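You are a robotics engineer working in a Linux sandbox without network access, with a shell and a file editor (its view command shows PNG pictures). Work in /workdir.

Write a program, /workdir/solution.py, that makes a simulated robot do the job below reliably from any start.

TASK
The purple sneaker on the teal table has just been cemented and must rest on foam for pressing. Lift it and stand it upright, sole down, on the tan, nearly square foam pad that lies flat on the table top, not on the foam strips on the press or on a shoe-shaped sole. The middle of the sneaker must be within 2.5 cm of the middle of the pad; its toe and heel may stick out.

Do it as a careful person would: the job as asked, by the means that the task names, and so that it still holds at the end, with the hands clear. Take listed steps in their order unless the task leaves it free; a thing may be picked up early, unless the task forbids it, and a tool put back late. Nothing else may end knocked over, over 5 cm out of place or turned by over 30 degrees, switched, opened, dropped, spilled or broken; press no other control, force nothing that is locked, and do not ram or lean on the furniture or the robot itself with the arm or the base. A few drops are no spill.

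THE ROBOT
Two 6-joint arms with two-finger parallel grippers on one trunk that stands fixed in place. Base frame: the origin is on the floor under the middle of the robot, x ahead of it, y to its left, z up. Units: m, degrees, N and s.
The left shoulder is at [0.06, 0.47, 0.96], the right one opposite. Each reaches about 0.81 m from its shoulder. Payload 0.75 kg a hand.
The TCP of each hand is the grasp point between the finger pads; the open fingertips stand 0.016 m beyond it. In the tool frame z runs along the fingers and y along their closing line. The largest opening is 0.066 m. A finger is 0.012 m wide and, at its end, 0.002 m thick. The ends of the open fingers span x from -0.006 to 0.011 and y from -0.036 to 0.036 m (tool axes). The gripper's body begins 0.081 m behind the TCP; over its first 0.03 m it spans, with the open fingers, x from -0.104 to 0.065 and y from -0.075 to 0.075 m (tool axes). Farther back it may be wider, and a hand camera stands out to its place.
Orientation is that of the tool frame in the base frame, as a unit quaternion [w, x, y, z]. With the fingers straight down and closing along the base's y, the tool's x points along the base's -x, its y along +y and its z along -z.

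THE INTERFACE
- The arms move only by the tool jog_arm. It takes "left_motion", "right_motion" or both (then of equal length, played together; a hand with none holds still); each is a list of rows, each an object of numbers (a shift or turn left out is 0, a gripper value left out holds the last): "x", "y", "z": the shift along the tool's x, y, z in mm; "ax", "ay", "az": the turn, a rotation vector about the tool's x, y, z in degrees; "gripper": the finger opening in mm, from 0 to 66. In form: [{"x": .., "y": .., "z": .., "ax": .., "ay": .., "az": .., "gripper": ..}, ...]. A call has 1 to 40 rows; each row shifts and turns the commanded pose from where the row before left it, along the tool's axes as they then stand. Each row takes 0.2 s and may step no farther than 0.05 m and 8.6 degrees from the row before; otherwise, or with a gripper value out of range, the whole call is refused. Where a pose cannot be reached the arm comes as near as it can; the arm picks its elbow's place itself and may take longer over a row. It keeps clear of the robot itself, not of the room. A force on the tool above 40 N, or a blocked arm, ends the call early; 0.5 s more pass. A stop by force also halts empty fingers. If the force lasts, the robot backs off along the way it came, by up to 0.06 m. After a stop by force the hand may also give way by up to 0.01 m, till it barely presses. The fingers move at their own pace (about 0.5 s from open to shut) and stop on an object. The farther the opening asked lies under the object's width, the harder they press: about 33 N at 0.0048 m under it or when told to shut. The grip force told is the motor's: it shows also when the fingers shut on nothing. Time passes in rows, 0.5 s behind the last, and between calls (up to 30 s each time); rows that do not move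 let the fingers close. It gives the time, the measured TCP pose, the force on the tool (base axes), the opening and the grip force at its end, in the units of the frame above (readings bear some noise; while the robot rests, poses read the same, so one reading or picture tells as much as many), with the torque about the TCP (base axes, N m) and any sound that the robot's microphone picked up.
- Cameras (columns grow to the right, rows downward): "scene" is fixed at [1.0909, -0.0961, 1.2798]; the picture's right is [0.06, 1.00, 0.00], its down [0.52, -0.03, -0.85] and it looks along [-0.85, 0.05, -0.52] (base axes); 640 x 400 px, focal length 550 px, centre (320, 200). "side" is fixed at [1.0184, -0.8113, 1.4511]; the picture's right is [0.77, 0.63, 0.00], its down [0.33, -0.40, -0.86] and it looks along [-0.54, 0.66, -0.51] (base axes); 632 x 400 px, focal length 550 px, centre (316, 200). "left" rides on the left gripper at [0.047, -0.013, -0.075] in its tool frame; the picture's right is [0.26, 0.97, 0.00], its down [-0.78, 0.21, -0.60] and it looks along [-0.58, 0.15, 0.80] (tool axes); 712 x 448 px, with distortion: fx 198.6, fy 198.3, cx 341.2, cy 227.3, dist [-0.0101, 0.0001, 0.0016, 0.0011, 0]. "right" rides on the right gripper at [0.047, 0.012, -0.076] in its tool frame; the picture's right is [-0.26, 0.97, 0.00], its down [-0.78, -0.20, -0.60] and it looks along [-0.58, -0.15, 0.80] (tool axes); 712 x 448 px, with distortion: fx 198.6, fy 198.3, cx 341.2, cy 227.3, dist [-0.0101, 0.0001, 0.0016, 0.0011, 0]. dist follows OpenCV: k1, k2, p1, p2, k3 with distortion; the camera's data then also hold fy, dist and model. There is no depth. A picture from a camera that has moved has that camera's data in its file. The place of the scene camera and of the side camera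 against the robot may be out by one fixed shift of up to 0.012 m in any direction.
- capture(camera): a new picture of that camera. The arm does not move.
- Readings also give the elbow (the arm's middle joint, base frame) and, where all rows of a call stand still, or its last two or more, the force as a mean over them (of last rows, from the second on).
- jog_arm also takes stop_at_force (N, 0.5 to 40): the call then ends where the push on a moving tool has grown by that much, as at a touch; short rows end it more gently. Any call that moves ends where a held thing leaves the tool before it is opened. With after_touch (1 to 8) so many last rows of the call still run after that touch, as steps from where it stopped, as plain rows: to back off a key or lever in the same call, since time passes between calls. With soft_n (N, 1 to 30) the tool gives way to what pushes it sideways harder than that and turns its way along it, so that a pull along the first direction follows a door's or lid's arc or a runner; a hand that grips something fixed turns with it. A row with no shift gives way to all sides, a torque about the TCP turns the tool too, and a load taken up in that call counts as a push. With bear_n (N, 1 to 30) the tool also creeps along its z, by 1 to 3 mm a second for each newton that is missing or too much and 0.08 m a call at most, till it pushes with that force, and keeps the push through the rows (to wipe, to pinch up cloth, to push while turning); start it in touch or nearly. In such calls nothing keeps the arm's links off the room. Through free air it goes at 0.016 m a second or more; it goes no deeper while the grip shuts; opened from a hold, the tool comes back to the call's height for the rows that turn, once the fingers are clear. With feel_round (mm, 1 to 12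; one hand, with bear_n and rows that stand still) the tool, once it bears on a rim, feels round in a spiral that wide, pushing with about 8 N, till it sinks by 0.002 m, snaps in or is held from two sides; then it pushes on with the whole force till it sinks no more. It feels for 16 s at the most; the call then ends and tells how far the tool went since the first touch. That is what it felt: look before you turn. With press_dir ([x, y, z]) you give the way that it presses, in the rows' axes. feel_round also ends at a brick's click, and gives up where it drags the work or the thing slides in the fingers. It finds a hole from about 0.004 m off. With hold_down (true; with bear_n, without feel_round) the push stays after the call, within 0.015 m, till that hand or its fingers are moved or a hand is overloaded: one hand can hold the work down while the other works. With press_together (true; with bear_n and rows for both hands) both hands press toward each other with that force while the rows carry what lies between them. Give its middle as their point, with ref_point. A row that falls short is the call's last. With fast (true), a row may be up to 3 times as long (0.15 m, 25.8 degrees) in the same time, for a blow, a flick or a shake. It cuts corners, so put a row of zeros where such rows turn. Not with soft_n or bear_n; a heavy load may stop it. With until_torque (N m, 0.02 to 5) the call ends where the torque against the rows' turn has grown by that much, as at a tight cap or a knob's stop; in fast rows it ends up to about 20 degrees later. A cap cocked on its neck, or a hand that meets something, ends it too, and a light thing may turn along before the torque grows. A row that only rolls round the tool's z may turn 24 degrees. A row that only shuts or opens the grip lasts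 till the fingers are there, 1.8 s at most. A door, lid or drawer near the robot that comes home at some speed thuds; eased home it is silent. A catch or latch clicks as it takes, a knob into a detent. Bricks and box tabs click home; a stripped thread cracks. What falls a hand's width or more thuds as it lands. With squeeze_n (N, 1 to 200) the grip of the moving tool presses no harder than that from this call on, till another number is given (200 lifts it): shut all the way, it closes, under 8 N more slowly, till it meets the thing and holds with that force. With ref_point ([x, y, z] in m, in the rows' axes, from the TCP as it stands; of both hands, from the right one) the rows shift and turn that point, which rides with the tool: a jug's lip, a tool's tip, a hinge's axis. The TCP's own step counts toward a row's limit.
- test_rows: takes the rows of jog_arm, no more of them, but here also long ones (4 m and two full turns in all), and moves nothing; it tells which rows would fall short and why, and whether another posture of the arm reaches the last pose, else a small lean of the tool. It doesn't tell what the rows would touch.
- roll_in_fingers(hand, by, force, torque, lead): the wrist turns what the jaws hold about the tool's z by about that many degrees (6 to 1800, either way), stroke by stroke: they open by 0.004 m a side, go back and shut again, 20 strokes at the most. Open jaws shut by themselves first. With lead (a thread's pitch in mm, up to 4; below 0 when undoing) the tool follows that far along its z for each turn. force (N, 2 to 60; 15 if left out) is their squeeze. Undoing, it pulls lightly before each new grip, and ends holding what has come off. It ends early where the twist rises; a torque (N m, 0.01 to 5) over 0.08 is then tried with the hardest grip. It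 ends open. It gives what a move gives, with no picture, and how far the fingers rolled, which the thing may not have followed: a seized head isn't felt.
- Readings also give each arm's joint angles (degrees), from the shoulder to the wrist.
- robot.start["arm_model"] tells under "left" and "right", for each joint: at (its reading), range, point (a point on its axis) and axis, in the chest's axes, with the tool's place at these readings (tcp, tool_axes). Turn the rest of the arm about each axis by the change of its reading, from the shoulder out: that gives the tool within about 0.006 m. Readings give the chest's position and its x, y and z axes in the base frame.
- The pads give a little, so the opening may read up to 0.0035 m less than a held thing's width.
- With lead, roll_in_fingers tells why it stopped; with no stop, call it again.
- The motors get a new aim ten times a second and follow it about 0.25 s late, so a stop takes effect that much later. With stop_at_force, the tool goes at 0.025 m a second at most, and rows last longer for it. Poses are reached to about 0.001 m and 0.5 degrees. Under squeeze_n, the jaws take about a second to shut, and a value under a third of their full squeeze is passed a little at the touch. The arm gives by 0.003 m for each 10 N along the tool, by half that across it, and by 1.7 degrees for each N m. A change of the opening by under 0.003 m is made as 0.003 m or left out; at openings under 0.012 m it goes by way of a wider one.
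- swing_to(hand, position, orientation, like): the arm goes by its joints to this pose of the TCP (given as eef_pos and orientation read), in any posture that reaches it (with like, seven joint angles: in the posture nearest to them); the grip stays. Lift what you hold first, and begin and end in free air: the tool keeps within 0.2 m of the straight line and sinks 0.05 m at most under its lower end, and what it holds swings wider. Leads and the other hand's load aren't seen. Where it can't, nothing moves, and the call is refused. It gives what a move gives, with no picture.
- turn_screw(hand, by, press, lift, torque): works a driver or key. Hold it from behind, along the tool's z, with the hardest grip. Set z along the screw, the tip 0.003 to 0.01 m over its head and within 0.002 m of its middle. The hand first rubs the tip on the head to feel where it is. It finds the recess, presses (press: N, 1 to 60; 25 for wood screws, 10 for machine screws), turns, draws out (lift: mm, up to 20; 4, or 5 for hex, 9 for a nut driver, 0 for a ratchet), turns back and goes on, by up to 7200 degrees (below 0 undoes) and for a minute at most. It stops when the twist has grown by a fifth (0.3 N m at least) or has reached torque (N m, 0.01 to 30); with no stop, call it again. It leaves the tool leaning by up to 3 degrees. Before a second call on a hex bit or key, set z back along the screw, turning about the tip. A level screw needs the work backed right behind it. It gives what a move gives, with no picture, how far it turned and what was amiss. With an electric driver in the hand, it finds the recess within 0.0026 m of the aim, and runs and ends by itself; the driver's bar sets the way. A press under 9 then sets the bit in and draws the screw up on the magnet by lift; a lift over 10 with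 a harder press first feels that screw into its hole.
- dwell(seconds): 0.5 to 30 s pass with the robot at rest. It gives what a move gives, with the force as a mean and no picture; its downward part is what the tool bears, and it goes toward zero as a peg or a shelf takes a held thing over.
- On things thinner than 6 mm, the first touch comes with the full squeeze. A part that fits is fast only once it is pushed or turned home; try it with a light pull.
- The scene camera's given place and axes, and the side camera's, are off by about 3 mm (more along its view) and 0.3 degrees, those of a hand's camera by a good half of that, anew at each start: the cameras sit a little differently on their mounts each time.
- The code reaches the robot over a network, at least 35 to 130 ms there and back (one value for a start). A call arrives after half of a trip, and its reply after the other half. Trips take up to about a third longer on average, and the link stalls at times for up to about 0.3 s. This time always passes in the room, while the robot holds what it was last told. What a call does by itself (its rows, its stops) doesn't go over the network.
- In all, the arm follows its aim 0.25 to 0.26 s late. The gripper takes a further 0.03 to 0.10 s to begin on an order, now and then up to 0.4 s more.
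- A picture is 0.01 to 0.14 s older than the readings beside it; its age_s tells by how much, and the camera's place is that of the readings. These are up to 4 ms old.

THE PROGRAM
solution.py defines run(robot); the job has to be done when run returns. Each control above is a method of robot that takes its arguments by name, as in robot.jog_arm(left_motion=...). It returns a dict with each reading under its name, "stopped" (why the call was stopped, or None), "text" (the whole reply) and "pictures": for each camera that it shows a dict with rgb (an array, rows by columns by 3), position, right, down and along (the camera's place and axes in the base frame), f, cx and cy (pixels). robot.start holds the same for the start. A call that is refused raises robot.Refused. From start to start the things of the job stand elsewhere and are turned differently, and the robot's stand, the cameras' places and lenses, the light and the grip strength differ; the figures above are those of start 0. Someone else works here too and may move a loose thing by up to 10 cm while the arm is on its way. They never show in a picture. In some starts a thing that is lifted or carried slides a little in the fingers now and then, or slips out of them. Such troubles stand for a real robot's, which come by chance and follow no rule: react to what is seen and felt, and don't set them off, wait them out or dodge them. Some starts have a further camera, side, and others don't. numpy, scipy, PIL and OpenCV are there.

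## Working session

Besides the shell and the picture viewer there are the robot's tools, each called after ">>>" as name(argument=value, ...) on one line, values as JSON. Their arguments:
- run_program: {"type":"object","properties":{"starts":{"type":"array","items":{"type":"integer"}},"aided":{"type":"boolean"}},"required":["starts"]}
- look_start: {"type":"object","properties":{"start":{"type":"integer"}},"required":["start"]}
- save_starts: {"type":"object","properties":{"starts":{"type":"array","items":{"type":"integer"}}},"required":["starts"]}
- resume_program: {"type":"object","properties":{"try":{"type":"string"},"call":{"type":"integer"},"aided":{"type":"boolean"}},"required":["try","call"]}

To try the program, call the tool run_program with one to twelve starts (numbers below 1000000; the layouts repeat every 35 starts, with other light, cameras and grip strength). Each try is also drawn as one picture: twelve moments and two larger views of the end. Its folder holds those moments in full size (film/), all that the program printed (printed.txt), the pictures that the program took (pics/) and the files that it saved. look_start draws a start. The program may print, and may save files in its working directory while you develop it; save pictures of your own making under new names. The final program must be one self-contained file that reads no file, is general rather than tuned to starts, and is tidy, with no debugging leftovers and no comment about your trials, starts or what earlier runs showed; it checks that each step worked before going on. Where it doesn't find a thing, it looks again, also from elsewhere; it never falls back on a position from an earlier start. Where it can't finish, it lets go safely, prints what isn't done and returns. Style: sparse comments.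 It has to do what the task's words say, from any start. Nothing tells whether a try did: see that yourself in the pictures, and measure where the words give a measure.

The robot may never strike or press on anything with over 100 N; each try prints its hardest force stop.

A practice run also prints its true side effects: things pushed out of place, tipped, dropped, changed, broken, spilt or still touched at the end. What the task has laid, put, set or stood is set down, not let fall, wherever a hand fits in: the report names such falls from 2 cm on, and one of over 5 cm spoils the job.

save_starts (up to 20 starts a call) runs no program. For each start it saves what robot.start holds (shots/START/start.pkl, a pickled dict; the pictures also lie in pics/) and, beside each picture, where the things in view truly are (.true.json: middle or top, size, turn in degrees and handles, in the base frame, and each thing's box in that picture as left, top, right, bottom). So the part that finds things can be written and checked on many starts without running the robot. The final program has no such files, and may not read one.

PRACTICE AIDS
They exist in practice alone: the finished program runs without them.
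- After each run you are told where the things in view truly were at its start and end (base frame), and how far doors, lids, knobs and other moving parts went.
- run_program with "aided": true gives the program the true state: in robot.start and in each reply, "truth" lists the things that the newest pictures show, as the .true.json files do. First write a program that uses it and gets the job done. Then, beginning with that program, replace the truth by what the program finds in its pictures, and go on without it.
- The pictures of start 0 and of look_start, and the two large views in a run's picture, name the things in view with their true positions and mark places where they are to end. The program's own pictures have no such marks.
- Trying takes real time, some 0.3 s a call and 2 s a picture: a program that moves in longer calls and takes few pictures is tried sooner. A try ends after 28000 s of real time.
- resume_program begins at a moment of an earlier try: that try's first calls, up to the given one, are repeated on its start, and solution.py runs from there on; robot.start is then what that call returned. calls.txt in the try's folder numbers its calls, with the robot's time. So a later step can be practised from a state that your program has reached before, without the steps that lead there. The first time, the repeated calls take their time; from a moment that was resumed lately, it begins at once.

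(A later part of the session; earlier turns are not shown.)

```bash
cd /workdir && cat src/f_plan.py src/g_job.py
```

```text
# ---------------------------------------------------------------- planning

PLATFORM_EDGE = 0.17
HOVER = 0.15


def pinches():
    """Ways to pinch a side wall of the collar: the hand, its pose on the sneaker, and a cost."""
    for hand, wall, turned, lean in product(HANDS, (0.03, -0.035), (0, 180), (0, 10, 20)):
        along = -0.045 - 0.0005 * lean * (turned > 0)
        axes = rot(UP * turned) @ rot((0, -lean, 0)) @ FINGERS_DOWN
        yield hand, frame((along, wall, 0.055), axes), 0.4 * (wall < 0) + 0.2 * (turned > 0) + (lean / 20) ** 2 / 2


def strain(arm, tools):
    """The cost of reaching each of these tool poses; infinite where the arm can't."""
    wrist = tools[:, :3, :3] @ arm.wrist + tools[:, :3, 3] - arm.shoulder
    stretch = np.linalg.norm([wrist, wrist - HOVER * tools[:, :3, 2]], axis=2).max(axis=0) / arm.span
    facing = -np.sum(tools[:, :2, 0] * wrist[:, :2], axis=1) / np.linalg.norm(wrist[:, :2], axis=1)
    room = tools[:, 0, 3] - 0.11 * np.maximum(tools[:, 0, 2], 0) - PLATFORM_EDGE
    cost = 2 * ramp(stretch, 0.92, 0.975) ** 2 + ramp(facing, 0.4, -0.4) + 2 * ramp(room, 0.085, 0.05)
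    return np.where((stretch < 0.975) & (facing > -0.4) & (room > 0.05), cost, np.inf)


def crowding(world):
    """A function that gives the cost of having the sneaker at each of some poses."""
    free = world.free.copy()
    for shape in (PAD, SNEAKER):
        pose = world.pose(shape)
        outline = shape.footprint @ pose[:2, :2].T + pose[:2, 3]
        cells = np.round((outline - GRID[0, 0])[:, ::-1] / CELL).astype(np.int32)
        cv2.polylines(cv2.fillPoly(free, [cells], 1), [cells], True, 1, 3)
    taken = 1 - cv2.GaussianBlur(cv2.erode(free, None), (0, 0), 0.8)

    def cost(poses):
        points = soles(poses)
        share = map_coordinates(taken, ((points - GRID[0, 0]) / CELL).T, order=1, mode="nearest").mean(axis=0)
        return 8 * share + 6 * ramp(points[..., 0].min(axis=1) - PLATFORM_EDGE, 0.025, -0.01)

    return cost


def plan(world, first_pinches):
    """The next carry: its pinch, where it ends, and whether that is on the pad. None if there is no way."""
    start, pad = world.pose(SNEAKER), world.pose(PAD)
    (x, y), yaw = start[:2, 3], yaw_of(start)
    goals = np.array([(*pad[:2, 3], turn) for turn in range(-90, 91, 10)])
    stops = np.array(list(product(np.arange(0.24, 0.53, 0.02), np.arange(-0.24, 0.25, 0.02), range(-45, 46, 15))))
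    ends, count = np.vstack([goals, stops]), len(goals)
    crowd = crowding(world)

    def along(share):
        place = (1 - share) * np.array([x, y, 0]) + share * ends
        return flat(place[:, 0], place[:, 1], world.table, yaw + place[:, 2])

    poses = along(1)
    poses[:count, 2, 3] += PAD_HEIGHT
    rest = 2 * crowd(poses)
    way = np.max([crowd(along(share)) for share in (0.2, 0.4, 0.6, 0.8)], axis=0) + abs(ends[:, 2]) / 60

    # A stop on the way costs a second pinch and the carry from there to the pad.
    strains = np.array([cost / 2 + strain(world.arms[hand], poses @ grip) for hand, grip, cost in pinches()])
    onward = strains[:, count:, None] + (strains + rest)[:, None, :count] + abs(stops[:, 2:] - goals[:, 2]) / 60
    rest[count:] += 2.5 + 3 * np.sqrt(overlap(poses[count:], pad, 0.01)) + onward.min(axis=(0, 2))

    costs = np.array([cost + strain(world.arms[hand], start[None] @ grip) + strain(world.arms[hand], poses @ grip)
                      for hand, grip, cost in first_pinches]) + way + rest
    choice, end = np.unravel_index(np.argmin(costs), costs.shape)
    if np.isfinite(costs[choice, end]):
        return choice, poses[end], end < count
    return None


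# ---------------------------------------------------------------- the job

# Degrees by which friction keeps each joint behind its aim, moving down and up in angle.
FRICTION = np.array([[-0.2, -1.3, -0.75, -0.25, -0.4, -0.2], [0.15, 0.75, 0.5, 0.25, 0.4, 0.2]])
LOOKOUTS = ((0.33, 0.27, 1.04), (0.42, 0.18, 1.08), (0.3, 0.45, 1.04), (0.48, 0.32, 1.08))
OPENING, WIDE = 40, 66
CLEARANCE = 0.035


class Setback(Exception):
    """A step didn't work; the job goes on from a fresh look."""


class Hand:
    def __init__(self, job, name):
        self.job, self.name, self.arm = job, name, job.arms[name]
        self.side = 1 if name == "left" else -1
        self.lag = np.zeros(len(self.arm.used))

    @property
    def joints(self):
        return np.array(self.job.readings[self.name + "_joint angles"])[self.arm.used]

    @property
    def pose(self):
        return self.job.world.tool(self.name, self.joints)

    @property
    def holding(self):
        return 0.002 < self.job.readings[self.name + "_gripper_width"] < 0.025

    def jog(self, rows, **options):
        """Tells whether all rows ran."""
        for first in range(0, len(rows), 40):
            reply = self.job.robot.jog_arm(**{self.name + "_motion": rows[first:first + 40]}, **options)
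            self.job.readings.update(reply)
            if reply["stopped"]:
                self.lag[:] = 0
                return False
        return True

    def grip(self, opening):
        self.jog([{"gripper": opening}])

    def follow(self, path, **options):
        """Runs through these joint angles, aiming ahead by what friction will take."""
        last, rows = self.joints, []
        aim = self.arm.place(last + self.lag)
        for joints in path:
            self.lag, last = np.clip(self.lag + 4 * (joints - last), *FRICTION), joints
            goal = self.arm.place(joints + self.lag)
            for count in range(int(max(apart(aim, goal) / [0.045, 8])) + 1, 0, -1):
                step = inverse(aim) @ between(aim, goal, 1 / count)
                values = np.r_[1000 * step[:3, 3], turn_of(step)].tolist()
                rows.append(dict(zip(("x", "y", "z", "ax", "ay", "az"), values)))
                aim = aim @ step
        return self.jog(rows, **options)

    def swing(self, goal):
        """Through free air, joint by joint."""
        start = self.joints
        change = self.job.world.joints_for(self.name, goal, np.r_[self.arm.home[:-1], 0]) - start
        self.follow([start + share * change for share in eased(max(abs(change) / [4, 4, 5, 6, 6, 7]))])

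    def slide(self, goal, **options):
        """Along a straight line."""
        start, path = self.pose, [self.joints]
        for share in eased(max(apart(start, goal) / [0.022, 4])):
            path.append(self.job.world.joints_for(self.name, between(start, goal, share), path[-1]))
        return self.follow(path[1:], **options)

    def settle(self, goal, within=0.003):
        for _ in range(3):
            if all(apart(self.pose, goal) < [within, 2]) or not self.slide(goal):
                break
        if any(apart(self.pose, goal) > [within + 0.006, 4]):
            raise Setback(f"the {self.name} hand didn't get to its place")

    def feel(self, goal, force):
        """Goes to the goal till something resists. The first bit takes up the joints' friction."""
        start = self.pose
        self.slide(between(start, goal, min(0.4, 0.008 / max(apart(start, goal)[0], 1e-3))))
        return self.slide(goal, stop_at_force=force)

    def look_from(self, x, y, z):
        goal = frame((x, y, z), rot((-20 * self.side, 0, 0)) @ FINGERS_DOWN)
        if any(apart(self.pose, goal) > [0.05, 10]):
            self.swing(goal)

    def watch(self, *poses):
        """Looks on at the first of these poses from beside them all."""
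        y = max([0.05] + [self.side * pose[1, 3] + 0.3 for pose in poses])
        self.look_from(np.clip(poses[0][0, 3], 0.3, 0.42), self.side * y, self.job.world.table + 0.31)

    def let_go(self):
        """Opens and draws the fingers out of the collar."""
        if self.holding:
            self.grip(OPENING)
        depth = self.job.world.table + 0.2 - self.pose[2, 3]
        if depth > 0.02:
            self.slide(backed(self.pose, min(depth, HOVER)))
        self.grip(WIDE)


class Job:
    def __init__(self, robot):
        self.robot, self.readings = robot, dict(robot.start)
        self.cameras = list(robot.start["pictures"])
        self.arms = {name: Arm(robot.start, name) for name in HANDS}
        self.hands = {name: Hand(self, name) for name in HANDS}
        self.world = World(self.arms, self.cameras)
        self.pinches, self.grip = list(pinches()), None

    def other(self, hand):
        return next(other for other in self.hands.values() if other is not hand)

    def look(self, holder=None):
        """Takes all pictures, but for that of the hand that holds the sneaker."""
        views = []
        for camera in self.cameras:
            hand = self.hands.get(camera)
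            if hand is None or hand is not holder:
                picture = self.robot.capture(camera=camera)["pictures"][camera]
                views.append(View(camera, picture, hand and hand.joints))
        if holder is None:
            return self.world.observe(views)
        seen = self.world.observe(views, (holder.pose, self.grip))
        if seen[SNEAKER]:
            self.grip = inverse(self.world.pose(SNEAKER)) @ holder.pose
        return seen

    def survey(self):
        for x, y, z in LOOKOUTS:
            for hand in sorted(self.hands.values(), key=lambda hand: hand.side * hand.pose[1, 3]):
                hand.look_from(x, hand.side * y, z)
            if all(self.look().values()):
                return
            self.world = World(self.arms, self.cameras)
        raise Setback("sneaker and pad weren't both found")

    def offset(self):
        """How far the sneaker is from the pad's middle; infinite unless it stands flat on the pad."""
        sneaker, pad = self.world.pose(SNEAKER), self.world.pose(PAD)
        upright = tilt_of(sneaker) < 8 and abs(sneaker[2, 3] - pad[2, 3] - PAD_HEIGHT) < 0.012
        return gap(sneaker, pad) if upright else np.inf

    def approach(self):
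        """Brings a hand over the collar, and follows the sneaker if it is moved meanwhile."""
        for _ in range(4):
            way = plan(self.world, self.pinches)
            if way is None:
                raise Setback("no arm can bring the sneaker to the pad")
            name, grip, _ = self.pinches[way[0]]
            hand, planned = self.hands[name], self.world.pose(SNEAKER)
            self.other(hand).watch(planned, way[1], hand.pose)
            hand.swing(backed(planned @ grip, HOVER))
            for height in (HOVER, 0.075):
                hand.settle(backed(self.world.pose(SNEAKER) @ grip, height), 0.008)
                if not self.look()[SNEAKER]:
                    raise Setback("the sneaker wasn't seen under the hand")
                if any(apart(planned, self.world.pose(SNEAKER)) > [0.025, 12]):
                    hand.let_go()
                    break
            else:
                return way[0]
        raise Setback("the sneaker didn't stay in one place")

    def pick(self, choice):
        name, grip, cost = self.pinches[choice]
        hand, goal = self.hands[name], self.world.pose(SNEAKER) @ grip
        # A pinch that has been tried is less likely to be chosen again.
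        self.pinches[choice] = (name, grip, cost + 0.5)
        hand.grip(OPENING)
        hand.settle(backed(goal, 0.07), 0.006)
        hand.feel(goal, 15)
        if apart(hand.pose, goal)[0] > 0.015:
            raise Setback("the fingers met something on their way into the collar")
        hand.settle(goal, 0.005)
        hand.grip(0)
        if not hand.holding:
            hand.grip(OPENING)
            raise Setback("the fingers missed the collar")
        self.grip = inverse(self.world.pose(SNEAKER)) @ hand.pose
        return hand, grip

    def tool_for(self, place, pinch):
        """The tool's pose that has the sneaker stand at the place, wherever the fingers now hold it."""
        twist = np.degrees(np.arctan2(*self.grip[1::-1, 1]) - np.arctan2(*pinch[1::-1, 1]))
        return place @ frame(self.grip[:3, 3], rot(UP * twist) @ pinch[:3, :3])

    def over(self, place, pinch):
        """The same, raised till the lowest point of the sneaker is clear of table and pad."""
        tool = self.tool_for(place, pinch)
        lowest = carried(tool @ inverse(self.grip), SNEAKER.points)[:, 2].min()
        return raised(tool, self.world.table + CLEARANCE - lowest)

    def bring(self, hand, goal, within):
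        hand.slide(goal)
        if hand.holding:
            hand.settle(goal, within)
        if not hand.holding:
            raise Setback("the sneaker slipped out of the fingers")

    def carry(self, hand, pinch):
        sneaker = self.world.pose(SNEAKER)
        self.bring(hand, self.over(flat(*sneaker[:3, 3], yaw_of(sneaker)), pinch), 0.006)
        self.look(hand)
        for _ in range(4):
            way = plan(self.world, [(hand.name, pinch, 0)])
            if way is None:
                raise Setback("the hand can't carry the sneaker on")
            _, place, on_pad = way
            pad = self.world.pose(PAD)
            self.other(hand).watch(place, hand.pose)
            self.bring(hand, self.over(place, pinch), 0.006)
            self.other(hand).watch(place)
            if not self.look(hand)[PAD]:
                self.other(hand).look_from(*(self.other(hand).pose[:3, 3] + [0.07, 0, 0.07]))
                self.look(hand)
            if gap(pad, self.world.pose(PAD)) < 0.02:
                break
        if on_pad:
            place = flat(*self.world.pose(PAD)[:2, 3], self.world.table + PAD_HEIGHT, yaw_of(place))
        else:
            place[2, 3] = self.world.table
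        self.bring(hand, self.over(place, pinch), 0.003)
        self.set_down(hand, self.tool_for(place, pinch))
        self.world.expect_lying(SNEAKER, place)

    def set_down(self, hand, tool):
        hand.feel(raised(tool, -0.005), 8)
        hand.let_go()

    def recover(self):
        """Puts down what a hand still holds, and lifts both hands clear."""
        for hand in self.hands.values():
            if hand.holding and self.grip is not None:
                lowest = carried(hand.pose @ inverse(self.grip), SNEAKER.points)[:, 2].min()
                self.set_down(hand, raised(hand.pose, self.world.table - lowest))
            else:
                hand.let_go()

    def finish(self):
        """Gives what is left undone, or None."""
        trouble, lost = "the sneaker isn't on the middle of the pad", True
        for attempt in range(12):
            try:
                if lost or not all(self.look().values()) or self.offset() < 0.03:
                    self.survey()
                lost = False
                if self.offset() < (0.014 if attempt < 5 else 0.02):
                    return None
                self.carry(*self.pick(self.approach()))
            except (Setback, self.robot.Refused) as setback:
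                trouble, lost = str(setback), True
                print("Trying again:", trouble)
                self.recover()
        return trouble


def run(robot):
    job = Job(robot)
    trouble = job.finish()
    if trouble:
        print("Not done: the sneaker doesn't stand on the middle of the pad;", trouble)
    else:
        print(f"Done: the sneaker stands on the pad, {job.offset() * 1000:.0f} mm from its middle.")
```

```bash
cd /workdir && cat src/e_world.py
```

```text
# ---------------------------------------------------------------- what is known

# Standard deviations in m and degrees. Arms: a shift and the joints' zero errors.
# Cameras and things: a shift and a turn.
ARM_ERROR = (0.008, 0.008, 0.006, 2, 1, 1, 4, 1.5, 1.5)
HAND_CAMERA_ERROR = (0.0015, 0.0015, 0.002, 0.25, 0.25, 0.25)
FIXED_CAMERA_ERROR = (0.007, 0.007, 0.009, 0.35, 0.35, 0.35)
ON_TABLE = (0.1, 0.1, 0.001, 0.5, 0.5, 30)
ON_PAD = (0.1, 0.1, 0.008, 5, 4, 30)
IN_HAND = (0.008, 0.002, 0.012, 4, 10, 4)


class World:
    """A Kalman filter over table, pad, sneaker and the errors of arms and cameras."""

    def __init__(self, arms, cameras):
        errors = {"table": (0.02,), "pad": ON_TABLE, "sneaker": ON_TABLE}
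        errors.update({hand + " arm": ARM_ERROR for hand in HANDS})
        errors.update({name: HAND_CAMERA_ERROR if name in HANDS else FIXED_CAMERA_ERROR for name in cameras})
        ends = np.cumsum([len(error) for error in errors.values()])
        self.part = {name: slice(end - len(errors[name]), end) for name, end in zip(errors, ends)}
        spread = np.concatenate(list(errors.values()))
        self.x, self.covariance = np.zeros(len(spread)), np.diag(spread ** 2)
        self.drift = 0.08 * spread
        self.drift[self.part["table"]] = 0.0005
        self.drift[self.part["pad"]] = self.drift[self.part["sneaker"]] = (0.001, 0.001, 0, 0, 0, 0.3)
        self.arms, self.anchors, self.free = arms, {}, np.zeros(GRID.shape[:2])

    @property
    def table(self):
        return self.x[0]

    def tool(self, hand, joints, x=None):
        error = (self.x if x is None else x)[self.part[hand + " arm"]]
        return frame(error[:3]) @ self.arms[hand].place(joints + error[3:])

    def joints_for(self, hand, pose, near):
        error = self.x[self.part[hand + " arm"]]
        return self.arms[hand].solve(frame(-error[:3]) @ pose, near + error[3:]) - error[3:]

    def eye(self, view, x=None):
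        error = (self.x if x is None else x)[self.part[view.camera]]
        eye = view.given @ frame(error[:3], rot(error[3:]))
        if view.camera in HANDS:
            return self.tool(view.camera, view.joints, x) @ inverse(self.arms[view.camera].place(view.joints)) @ eye
        return eye

    def pose(self, shape, x=None):
        x = self.x if x is None else x
        change = x[self.part[shape.name]]
        anchor, pivot = self.anchors[shape]
        return raised(anchor @ frame(pivot + change[:3], rot(change[3:])) @ frame(-pivot), x[0])

    def expect(self, shape, pose, error, pivot=np.zeros(3)):
        """Forgets where the shape was and takes it to be near this pose."""
        part = self.part[shape.name]
        self.anchors[shape] = raised(pose, -self.table), pivot
        self.x[part] = self.covariance[part] = self.covariance[:, part] = 0
        self.covariance[part, part] = np.diag(np.square(error))

    def expect_lying(self, shape, pose):
        high = shape is SNEAKER and PAD in self.anchors and overlap(pose[None], self.pose(PAD), 0.01)[0] > 0
        self.expect(shape, flat(*pose[:2, 3], self.table + high * 0.008, yaw_of(pose)), ON_PAD if high else ON_TABLE)

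    def fuse(self, sightings, tolerance):
        """Takes the sightings in, less a stray one, unless they are too great a surprise."""
        root = np.linalg.cholesky(self.covariance)

        def misses(u):
            x = self.x + root @ u
            return [s.weights * s.misses(inverse(self.eye(s.view, x)) @ self.pose(s.shape, x)) for s in sightings]

        for _ in range(2):
            if weight_of(sightings) < 0.5:
                break
            u, covariance = gauss_newton(lambda u: np.concatenate([u] + misses(u)), 0 * self.x, 3)
            costs = [miss @ miss for miss in misses(u)]
            self.report = (u @ u, costs)
            if u @ u < tolerance and max(costs) < tolerance:
                self.x, self.covariance = self.x + root @ u, root @ covariance @ root.T
                return True
            sightings = [s for s, cost in zip(sightings, costs) if cost < max(costs)]
        return False

    def sight(self, shape, views, poses):
        sightings = [view.align(shape, self.eye(view), pose) for view, pose in zip(views, poses)]
        return [s for s in sightings if s and s.quality > 0.25]

    def search(self, shape, views):
        """The best sightings of the shape anywhere on the table."""
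        matches = np.array([view.match(shape, self.eye(view), self.table) for view in views])
        votes, found = poll(matches), []
        for _ in range(3):
            yaw, x, y = np.unravel_index(np.argmax(votes), votes.shape)
            turn = (YAWS - YAWS[yaw])[:, None, None]
            distance = np.linalg.norm(GRID - GRID[x, y], axis=2)
            for near in (abs(wrap(turn - quarter)) <= 10 for quarter in (0, 90, 180, 270)):
                peaks = [np.unravel_index(np.argmax((match + 0.1 - distance) * near * (distance < 0.05)), match.shape)
                         for match in matches]
                found.append(self.sight(shape, views, [flat(*GRID[x, y], self.table, YAWS[yaw]) for yaw, x, y in peaks]))
            if max(map(weight_of, found)) > 1.3:
                break
            votes[(distance < 0.05) & (abs(wrap(4 * turn)) < 100)] = 0
        return max(found, key=weight_of)

    def find_table(self, views):
        def votes(z):
            return poll([view.match(PAD, self.eye(view), z, len(YAWS) // 2) for view in views]).max()

        rough = max(np.arange(0.56, 0.9, 0.04), key=votes)
        self.x[0] = max(rough + np.linspace(-0.02, 0.02, 5), key=votes)

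    def locate(self, shape, views):
        """Brings the place of a thing that lies or stands up to date; false if it isn't seen."""
        found = self.search(shape, views)
        if shape in self.anchors:
            tracked = self.sight(shape, views, [self.pose(shape)] * len(views))
            if weight_of(tracked) > weight_of(found) - 0.25 and self.fuse(tracked, 35):
                return True
        if not found:
            return False
        before = self.x.copy(), self.covariance.copy(), dict(self.anchors)
        self.expect_lying(shape, max(found, key=lambda s: s.quality).pose)
        if self.fuse(found, 35):
            return True
        self.x, self.covariance, self.anchors = before
        return False

    def locate_held(self, views, tool, grip):
        """Follows the sneaker as it shifts in the fingers. It teaches nothing about arms and cameras."""
        pose, seen = tool @ inverse(grip), False
        before = self.x.copy(), self.covariance.copy()
        for _ in range(2):
            self.expect(SNEAKER, pose, IN_HAND, grip[:3, 3])
            if self.fuse(self.sight(SNEAKER, views, [pose] * len(views)), 100):
                pose, seen = self.pose(SNEAKER), True
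            self.x, self.covariance = before[0].copy(), before[1].copy()
        self.expect(SNEAKER, pose, IN_HAND)
        return seen

    def observe(self, views, held=None):
        """Tells which of pad and sneaker were seen; held is the tool's pose and its grip."""
        if not self.anchors:
            self.find_table(views)
        self.covariance += np.diag(self.drift ** 2)
        seen = {PAD: self.locate(PAD, views), SNEAKER: False}
        if not self.anchors:
            return seen
        seen[SNEAKER] = self.locate_held(views, *held) if held else self.locate(SNEAKER, views)
        bare = np.max([view.from_above(view.teal, self.eye(view), self.table) for view in views], axis=0)
        self.free = np.maximum(0.95 * self.free, cv2.morphologyEx(bare, cv2.MORPH_CLOSE, np.ones((2, 2))))
        return seen


def poll(matches):
    return sum(maximum_filter(match, 3, mode="wrap") + match / 4 for match in matches)


def weight_of(sightings):
    return sum(sighting.quality for sighting in sightings)


def soles(poses):
    """The outline of the sneaker on the table, for each of these poses."""
    return np.einsum("kij,nj->kni", poses[:, :2, :2], SNEAKER.footprint) + poses[:, None, :2, 3]


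def overlap(poses, pad, margin):
    """The share of the sneaker's outline that lies over the pad, for each pose."""
    local = (soles(poses) - pad[:2, 3]) @ pad[:2, :2]
    return np.all(abs(local) < PAD_OUTLINE.max(axis=0) + margin, axis=2).mean(axis=1)
```

```bash
cd /workdir && cat src/b_shapes.py src/c_view.py dev/debug.py dev/exp1.py
```

```text
# ---------------------------------------------------------------- shapes

# Cross-sections of the sneaker from heel to toe, in mm from the middle of its footprint: x at
# the sole and at the top, z of sole and top, middle and half width of the sole, middle of the
# top, and the upper's half width at 50, 85 and 100 % of its height.
SECTIONS = np.array([
@SECTIONS@
])
SOLE_HEIGHT = 22
PAD_OUTLINE = np.array([@PAD@]) / 1000
PAD_HEIGHT = 0.012
CELL = 0.01
GRID = np.dstack(np.meshgrid(np.arange(0.1, 0.9, CELL), np.arange(-0.75, 0.75, CELL), indexing="ij"))
YAWS = np.arange(0, 360, 10)


def sneaker_rings(sections):
    count = len(sections)
    rows = PchipInterpolator(np.arange(count), sections)(np.linspace(0, count - 1, 3 * count - 2))
    x0, x1, z0, z1, mid0, half0, mid1, half1, half2, half3 = rows.T[:, :, None]
    rise = np.array([0, 0, 0, 0.25, 0.5, 0.68, 0.85, 1, 1])
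    half = np.hstack([half0 / 3, half0, half0, (half0 + half1) / 2, half1, (half1 + half2) / 2,
                      half2, half3, half3 / 3])
    z = z0 + SOLE_HEIGHT * (np.arange(9) > 1) + rise * (z1 - z0 - SOLE_HEIGHT)
    x, mid = x0 + rise * (x1 - x0), mid0 + rise * (mid1 - mid0)
    return np.hstack([np.dstack([x, mid + half, z]), np.dstack([x, mid - half, z])[:, ::-1]]) / 1000


def pad_rings(outline):
    edges = zip(outline, np.roll(outline, -1, axis=0))
    ring = np.vstack([np.linspace(a, b, int(np.linalg.norm(b - a) / 0.01) + 1, endpoint=False)
                      for a, b in edges])
    return np.array([np.c_[ring, np.full(len(ring), z)] for z in (0, PAD_HEIGHT)])


def stencil(outline, yaw, grow=0):
    mask = np.zeros((35, 35), np.uint8)
    cells = outline @ rot(UP * yaw)[:2, :2].T / CELL + 17
    cv2.fillPoly(mask, [np.round(cells[:, ::-1] * 16).astype(np.int32)], 1, shift=4)
    if grow:
        mask = cv2.dilate(mask, None, iterations=grow) - mask
    else:
        mask = cv2.erode(mask, cv2.getStructuringElement(cv2.MORPH_CROSS, (3, 3)))
    return np.float32(mask) / mask.sum(dtype=np.float32)


class Shape:
    """A closed surface lofted through convex rings."""

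    def __init__(self, name, rings, levels):
        self.name, self.rings = name, rings
        ends = [np.broadcast_to(ring.mean(0), (1,) + ring.shape) for ring in (rings[0], rings[-1])]
        grid = np.vstack([ends[0], rings, ends[1]])
        self.points = grid.reshape(-1, 3)
        index = np.arange(len(self.points)).reshape(grid.shape[:2])
        beside = np.roll(index, -1, axis=1)
        a, b, c, d = (self.points[k.ravel()] for k in (index[:-1], beside[:-1], beside[1:], index[1:]))
        self.centres, self.normals = (a + b + c + d) / 4, np.cross(c - a, d - b)
        self.normals *= np.sign(np.sum(self.normals * (self.centres - self.points.mean(0))))
        # Each edge: its two ends and its two faces.
        around = np.dstack([index[1:-1], beside[1:-1], index[:-2], index[1:-1]])
        along = np.dstack([beside[:-1], beside[1:], index[:-1], beside[:-1]])
        self.edges = np.vstack([around.reshape(-1, 4), along.reshape(-1, 4)])
        self.footprint = self.slice(0)
        self.stencils = {z: [stencil(self.slice(z), yaw) for yaw in YAWS] for z in levels}
        self.halos = [stencil(self.footprint, yaw, 2) for yaw in YAWS]

    def paint(self, mask, pixels):
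        pixels = np.round(np.clip(pixels, -4000, 4000) * 16 - 8).astype(np.int32)
        for pair in zip(pixels[:-1], pixels[1:]):
            cv2.fillConvexPoly(mask, cv2.convexHull(np.vstack(pair)), 1, shift=4)
        return mask

    def slice(self, height):
        """The outline of what stands at least this high, seen from above."""
        rings = [ring[ring[:, 2] >= height, :2] for ring in self.rings]
        if len(rings) == 2:
            return rings[1]
        rings = [ring[np.argsort(ring[:, 1])] for ring in rings if len(ring)]
        return np.array([ring[0] for ring in rings] + [ring[-1] for ring in rings[::-1]])


SNEAKER = Shape("sneaker", sneaker_rings(SECTIONS), (0.015, 0.045, 0.07))
PAD = Shape("pad", pad_rings(PAD_OUTLINE), (PAD_HEIGHT,))


# ---------------------------------------------------------------- pictures

def gauss_newton(residuals, start, rounds):
    """Least squares over unknowns of order one; gives them and their covariance."""
    x = np.array(start, float)
    for _ in range(rounds):
        r = residuals(x)
        slope = np.array([(residuals(x + 1e-3 * unit) - r) / 1e-3 for unit in np.eye(len(x))]).T
        covariance = np.linalg.inv(slope.T @ slope)
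        x -= covariance @ slope.T @ r
    return x, covariance


class Sighting:
    """Points on a shape's outline and the edges that a picture shows for them."""

    def __init__(self, view, shape, points, pixels, normals, weights):
        self.view, self.shape = view, shape
        self.points, self.pixels, self.normals, self.weights = points, pixels, normals, weights
        self.pose, self.quality = None, 0.0

    def misses(self, seen):
        pixels = self.view.project(carried(seen, self.points))
        return np.sum((pixels - self.pixels) * self.normals, axis=1)


class View:
    """One picture, with its colours judged against the teal of the table."""

    def __init__(self, camera, picture, joints=None):
        self.camera, self.picture, self.joints = camera, picture, joints
        self.given = frame(picture["position"],
                           np.array([picture[axis] for axis in ("right", "down", "along")]).T)
        rgb = cv2.GaussianBlur(np.asarray(picture["rgb"], np.float32), (0, 0), 0.6) + 4
        self.size = rgb.shape[:2]
        red, green, blue = np.moveaxis(rgb, 2, 0)
        table = (green > 1.4 * red) & (blue > 0.85 * green) & (blue < 1.3 * green) & (green > 70)
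        reference = np.median(rgb[table], axis=0) if table.sum() > 500 else np.float32([93, 169, 179])
        red, green, blue = np.moveaxis(np.log(rgb / reference), 2, 0)
        warm, cool, light = red - green, blue - green, (red + green + blue) / 3
        self.teal = ramp(warm, 0.55, 0.1) * ramp(abs(cool), 0.38, 0.28) * ramp(light, -1.5, -1.2)
        tan = ramp(cool, -0.08, -0.22) * ramp(warm, 0.3, 0.6) * ramp(light, -1.2, -0.9)
        self.tan = cv2.morphologyEx(tan * ramp(cool, -0.85, -0.7), cv2.MORPH_OPEN, np.ones((5, 5)))
        self.trim = ramp(warm + cool, 1.15, 1.45) * ramp(cool, 0.2, 0.35)
        hue = cv2.GaussianBlur(np.minimum(warm - 0.5, cool), (0, 0), 1.2)
        self.purple = np.maximum(ramp(hue, 0.03, 0.11) * ramp(light, 0.0, -0.2), self.trim)
        self.black = ramp(light, -0.8, -1.1) * (1 - self.purple)
        self.ground = np.maximum(self.teal, self.tan)

    def project(self, points):
        """Pixels of points given in the camera's frame."""
        picture = self.picture
        depth = np.maximum(points[..., 2], 1e-3)
        x, y = np.clip(points[..., 0] / depth, -4, 4), np.clip(points[..., 1] / depth, -4, 4)
        if picture.get("dist") is not None:
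            k1, k2, p1, p2, k3 = picture["dist"]
            r2 = x * x + y * y
            gain = 1 + r2 * (k1 + r2 * (k2 + r2 * k3))
            x, y = (x * gain + 2 * p1 * x * y + p2 * (r2 + 2 * x * x),
                    y * gain + 2 * p2 * x * y + p1 * (r2 + 2 * y * y))
        return np.stack([picture["cx"] + picture["f"] * x,
                         picture["cy"] + picture.get("fy", picture["f"]) * y], axis=-1)

    @staticmethod
    def sample(layer, pixels):
        return map_coordinates(layer, [pixels[..., 1] - 0.5, pixels[..., 0] - 0.5], order=1,
                               output=np.float32)

    def silhouette(self, shape, seen):
        return shape.paint(np.zeros(self.size, np.uint8), self.project(carried(seen, shape.rings)))

    def own_colour(self, shape):
        return self.tan if shape is PAD else self.purple

    def colours(self, shape):
        """Where the shape may be, and where it can't be."""
        if shape is PAD:
            return self.tan, self.teal
        return (1 - self.ground) * (1 - self.black), self.ground

    def from_above(self, layer, eye, z):
        """A layer of the picture, laid on the level plane at this height."""
        points = carried(inverse(eye), np.dstack([GRID, np.full(GRID.shape[:2], z)]))
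        return self.sample(layer, self.project(points)) * np.float32(points[..., 2] > 0.03)

    def match(self, shape, eye, table, turns=len(YAWS)):
        """How well the shape fits at each turn and each place on the table."""
        def spread(plane, stencils):
            return np.array([cv2.filter2D(plane, -1, stencil, borderType=cv2.BORDER_CONSTANT)
                             for stencil in stencils[:turns]])

        own, other = self.own_colour(shape), self.colours(shape)[1]
        inside = np.mean([spread(self.from_above(own - 3 * other, eye, table + z), stencils)
                          for z, stencils in shape.stencils.items()], axis=0)
        around = spread(self.from_above(other - self.tan * (shape is PAD), eye, table), shape.halos)
        return np.maximum(inside, 0) * np.maximum(0.3 + around, 0)

    def trace(self, shape, seen, reach):
        """Looks across the shape's outline, up to reach pixels, for its edge in the picture."""
        front = np.sum(shape.normals * (inverse(seen)[:3, 3] - shape.centres), axis=1) > 0
        edges = shape.edges[front[shape.edges[:, 2]] != front[shape.edges[:, 3]]]
        ends = shape.points[edges[:, :2]]
        points = ends.mean(axis=1)
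        pixels = self.project(carried(seen, points))
        run = np.diff(self.project(carried(seen, ends)), axis=1)[:, 0]
        lengths = np.linalg.norm(run, axis=1) + 1e-9
        normals = run[:, ::-1] * [1, -1] / lengths[:, None]
        body = self.silhouette(shape, seen)
        outer = self.sample(body, pixels - 2 * normals) - self.sample(body, pixels + 2 * normals)
        normals *= np.sign(outer)[:, None]
        steps = np.arange(-reach - 3, reach + 3.5)
        lines = pixels[:, None] + steps[:, None] * normals[:, None]
        inside, outside = (self.sample(layer, lines) for layer in self.colours(shape))
        around = np.lib.stride_tricks.sliding_window_view
        fit = np.minimum(around(inside[:, :-3], 3, axis=1).mean(axis=2),
                         around(outside[:, 3:], 3, axis=1).mean(axis=2))
        best = np.argmax(fit * (1 - 0.3 * abs(steps[2:-3] + 0.5) / reach), axis=1)
        rows = np.arange(len(best))
        shift = steps[best] - 0.5 + np.sum(1 - around(outside, 6, axis=1)[rows, best], axis=1)
        keep = (abs(outer) > 0.7) & (fit[rows, best] > 0.6)
        depth = carried(seen, points)[:, 2]
        noise = np.hypot(0.6, 0.0012 * self.picture["f"] / np.maximum(depth, 0.02))
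        share = lengths / max(lengths[abs(outer) > 0.7].sum(), 1)
        weights = np.sqrt(20 * share) / noise
        sighting = Sighting(self, shape, points[keep], (pixels + shift[:, None] * normals)[keep],
                            normals[keep], weights[keep])
        close = abs(shift) < 2 * noise
        spilt = self.sample(self.own_colour(shape), pixels + 5 * normals) * (abs(outer) > 0.7)
        sighting.quality = share[keep & close].sum() - np.sum(share * spilt) / 2
        sighting.weights /= np.hypot(1, shift / np.maximum(1.5 * noise, reach / 2.5))[keep]
        return sighting

    def align(self, shape, eye, pose):
        """Fits the shape to this picture alone, from a pose near the right one."""
        def moved(x):
            return frame(pose[:3, 3] + x[:3] * [0.03, 0.03, 0.015], rot(x[3:] * [6, 6, 15]) @ pose[:3, :3])

        to_eye, x = inverse(eye), np.zeros(6)
        first = int(np.clip(0.02 * self.picture["f"] / np.linalg.norm(eye[:3, 3] - pose[:3, 3]), 8, 28))
        for reach in (first, 3 * first // 4, first // 2, 5, 3, 3):
            edges = self.trace(shape, to_eye @ moved(x), reach)
            if len(edges.points) < 8:
                return None
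            x, _ = gauss_newton(lambda x: np.r_[edges.weights * edges.misses(to_eye @ moved(x)), x], x, 1)
        sighting = self.trace(shape, to_eye @ moved(x), 3)
        sighting.pose = moved(x)
        sighting.quality -= x @ x / 60
        body = cv2.erode(self.silhouette(shape, to_eye @ sighting.pose), np.ones((5, 5))) > 0
        own, other = self.own_colour(shape)[body], self.colours(shape)[1][body]
        return sighting if len(own) > 200 and own.mean() > 0.15 and other.mean() < 0.05 else None


# ---- development logging
import pickle as _pk
np.set_printoptions(precision=1, suppress=True, linewidth=220)
_T = {}
def _note(rep):
    t = rep.get('truth')
    if t:
        for e in (t.get('things', t) if isinstance(t, dict) else t):
            if 'purple' in e['name']: _T[SNEAKER] = e
            if e['name'] == 'foam pad': _T[PAD] = e
class _Spy:
    def __init__(s, r): s.r, s.start, s.Refused = r, r.start, r.Refused
    def capture(s, **k):
        rep = s.r.capture(**k); _note(rep); return rep
    def __getattr__(s, n): return getattr(s.r, n)
_jog = Hand.jog
def jog(self, rows, **o):
    ok = _jog(self, rows, **o); r = self.job.readings; n = self.name
    g = rows[0].get('gripper')
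    print(f"  t{r['time']:.1f} {n} rows {len(rows)} {o or ''} {'' if g is None else 'grip %d' % g} F {r[n+'_ft_force']} w {r[n+'_gripper_width']} f {r[n+'_grasp_force']}", r['stopped'] or '', [l[:200] for l in r['text'].split('\n') if 'short' in l or 'sound' in l or 'thud' in l] or '')
    return ok
Hand.jog = jog
def _wrapmove(name):
    f = getattr(Hand, name)
    def g(self, goal, **o):
        ok = f(self, goal, **o)
        print(f"     {name} to {np.round(goal[:3,3]*1000)} err {(self.pose[:3,3]-goal[:3,3])*1000} {apart(self.pose,goal)[1]:.1f}deg")
        return ok
    setattr(Hand, name, g)
_wrapmove('slide'); _wrapmove('swing')
_fuse = World.fuse
def fuse(self, sightings, tolerance):
    self.report = (0, []); fresh = bool(sightings) and self.covariance[self.part[sightings[0].shape.name].start, self.part[sightings[0].shape.name].start] > 0.005
    ok = _fuse(self, sightings, tolerance)
    if sightings: print('     fuse', sightings[0].shape.name, ok, {s.view.camera: round(float(s.quality), 2) for s in sightings}, 'u %.0f' % self.report[0], np.array(self.report[1]), 'RESET' if fresh else '')
    return ok
World.fuse = fuse
_LOG = []
_obs = World.observe
def observe(self, views, held=None):
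    _LOG.append(([(v.camera, v.picture, v.joints) for v in views], held, {k.name: v for k, v in _T.items()}))
    seen = _obs(self, views, held); o = 'LOOK ' + ('held ' if held is not None else '') + str([seen[PAD], seen[SNEAKER]])
    for sh in (PAD, SNEAKER):
        if sh in self.anchors:
            p = self.pose(sh); c = carried(p, np.array([0, 0, 0.049 if sh is SNEAKER else 0.006]))
            o += f' | {sh.name} {p[:3,3]*1000} yaw {yaw_of(p):.1f} tilt {tilt_of(p):.1f}'
            if sh in _T: t = _T[sh]; o += f" ERR {(c-t['centre'])*1000} {wrap(yaw_of(p)-t['yaw']):.1f} truetilt {t.get('tilt')}"
    print(o); return seen
World.observe = observe
_plan = plan
def plan(world, ps):
    r = _plan(world, ps)
    if r: h, g, c = ps[r[0]]; print(f'PLAN {h} wall {g[1,3]} turned {g[1,1]<0} lean {180-tilt_of(g):.0f} -> {r[1][:2,3]*1000} yaw {yaw_of(r[1]):.0f} final {r[2]}')
    return r
_sd = Job.set_down
def set_down(self, hand, tool):
    print('SET DOWN grip', self.grip[:3, 3] * 1000); return _sd(self, hand, tool)
Job.set_down = set_down
_run = run
def run(robot):
    try: _run(_Spy(robot))
    finally: _pk.dump(({k: v for k, v in robot.start.items() if k != 'truth'}, _LOG), open('log.pkl', 'wb'))


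def trial(job, name, x, y, z, pitch, turned=0, home=None):
    hand = job.hands[name]
    axes = rot((0, -pitch, 0)) @ rot(UP * turned) @ FINGERS_DOWN
    grip = frame((x, y, z), axes); job.pinches = [(name, grip, 0)]
    job.look(); sn = job.world.pose(SNEAKER)
    hand.swing(backed(sn @ grip, 0.12)); hand.settle(backed(sn @ grip, 0.075), 0.008); job.look()
    tag = f'TRIAL x {x} y {y} z {z} pitch {pitch} turned {turned}'
    try: job.pick(0)
    except Setback as e:
        print(tag, e); hand.let_go(); return
    def state(k):
        job.look(hand)
        p = job.world.pose(SNEAKER); r = job.readings
        print(tag, k, 'grip', job.grip[:3, 3] * 1000, 'toe down %.1f roll %.1f' % (-np.degrees(np.arcsin(p[2, 0])), np.degrees(np.arcsin(p[2, 1]))), 'true tilt', _T[SNEAKER]['tilt'], 'rise', round(_T[SNEAKER]['centre'][2] - 0.759, 3), 'of', round(hand.pose[2, 3] - start[2, 3], 3), 'w', r[name + '_gripper_width'], r[name + '_grasp_force'], 'log', len(_LOG) - 1)
    start = hand.pose; up = raised(start, 0.06)
    hand.slide(up); state('lifted ')
    for d in (-0.06, 0.06, -0.06, 0): hand.slide(frame((0, d, 0)) @ up)
    job.robot.dwell(seconds=5); state('carried')
    if hand.holding:
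        tool = job.tool_for(home, grip); hand.slide(raised(tool, 0.05)); hand.slide(raised(tool, -0.002))
    hand.let_go(); job.world.expect_lying(SNEAKER, home)

def _run(robot):
    job = Job(robot); job.survey(); job.hands['right'].grip(0); weak = job.readings['right_grasp_force']; job.hands['right'].grip(66); print('TRIAL force', weak)
    if weak > 20: job.hands['right'].jog([{'gripper': 66}], squeeze_n=SQUEEZE)
    pass; home = job.world.pose(SNEAKER); home = flat(*home[:3, 3], yaw_of(home))
    job.hands['left'].watch(home)
    for t in TRIALS: trial(job, 'right', *t, home=home)
```

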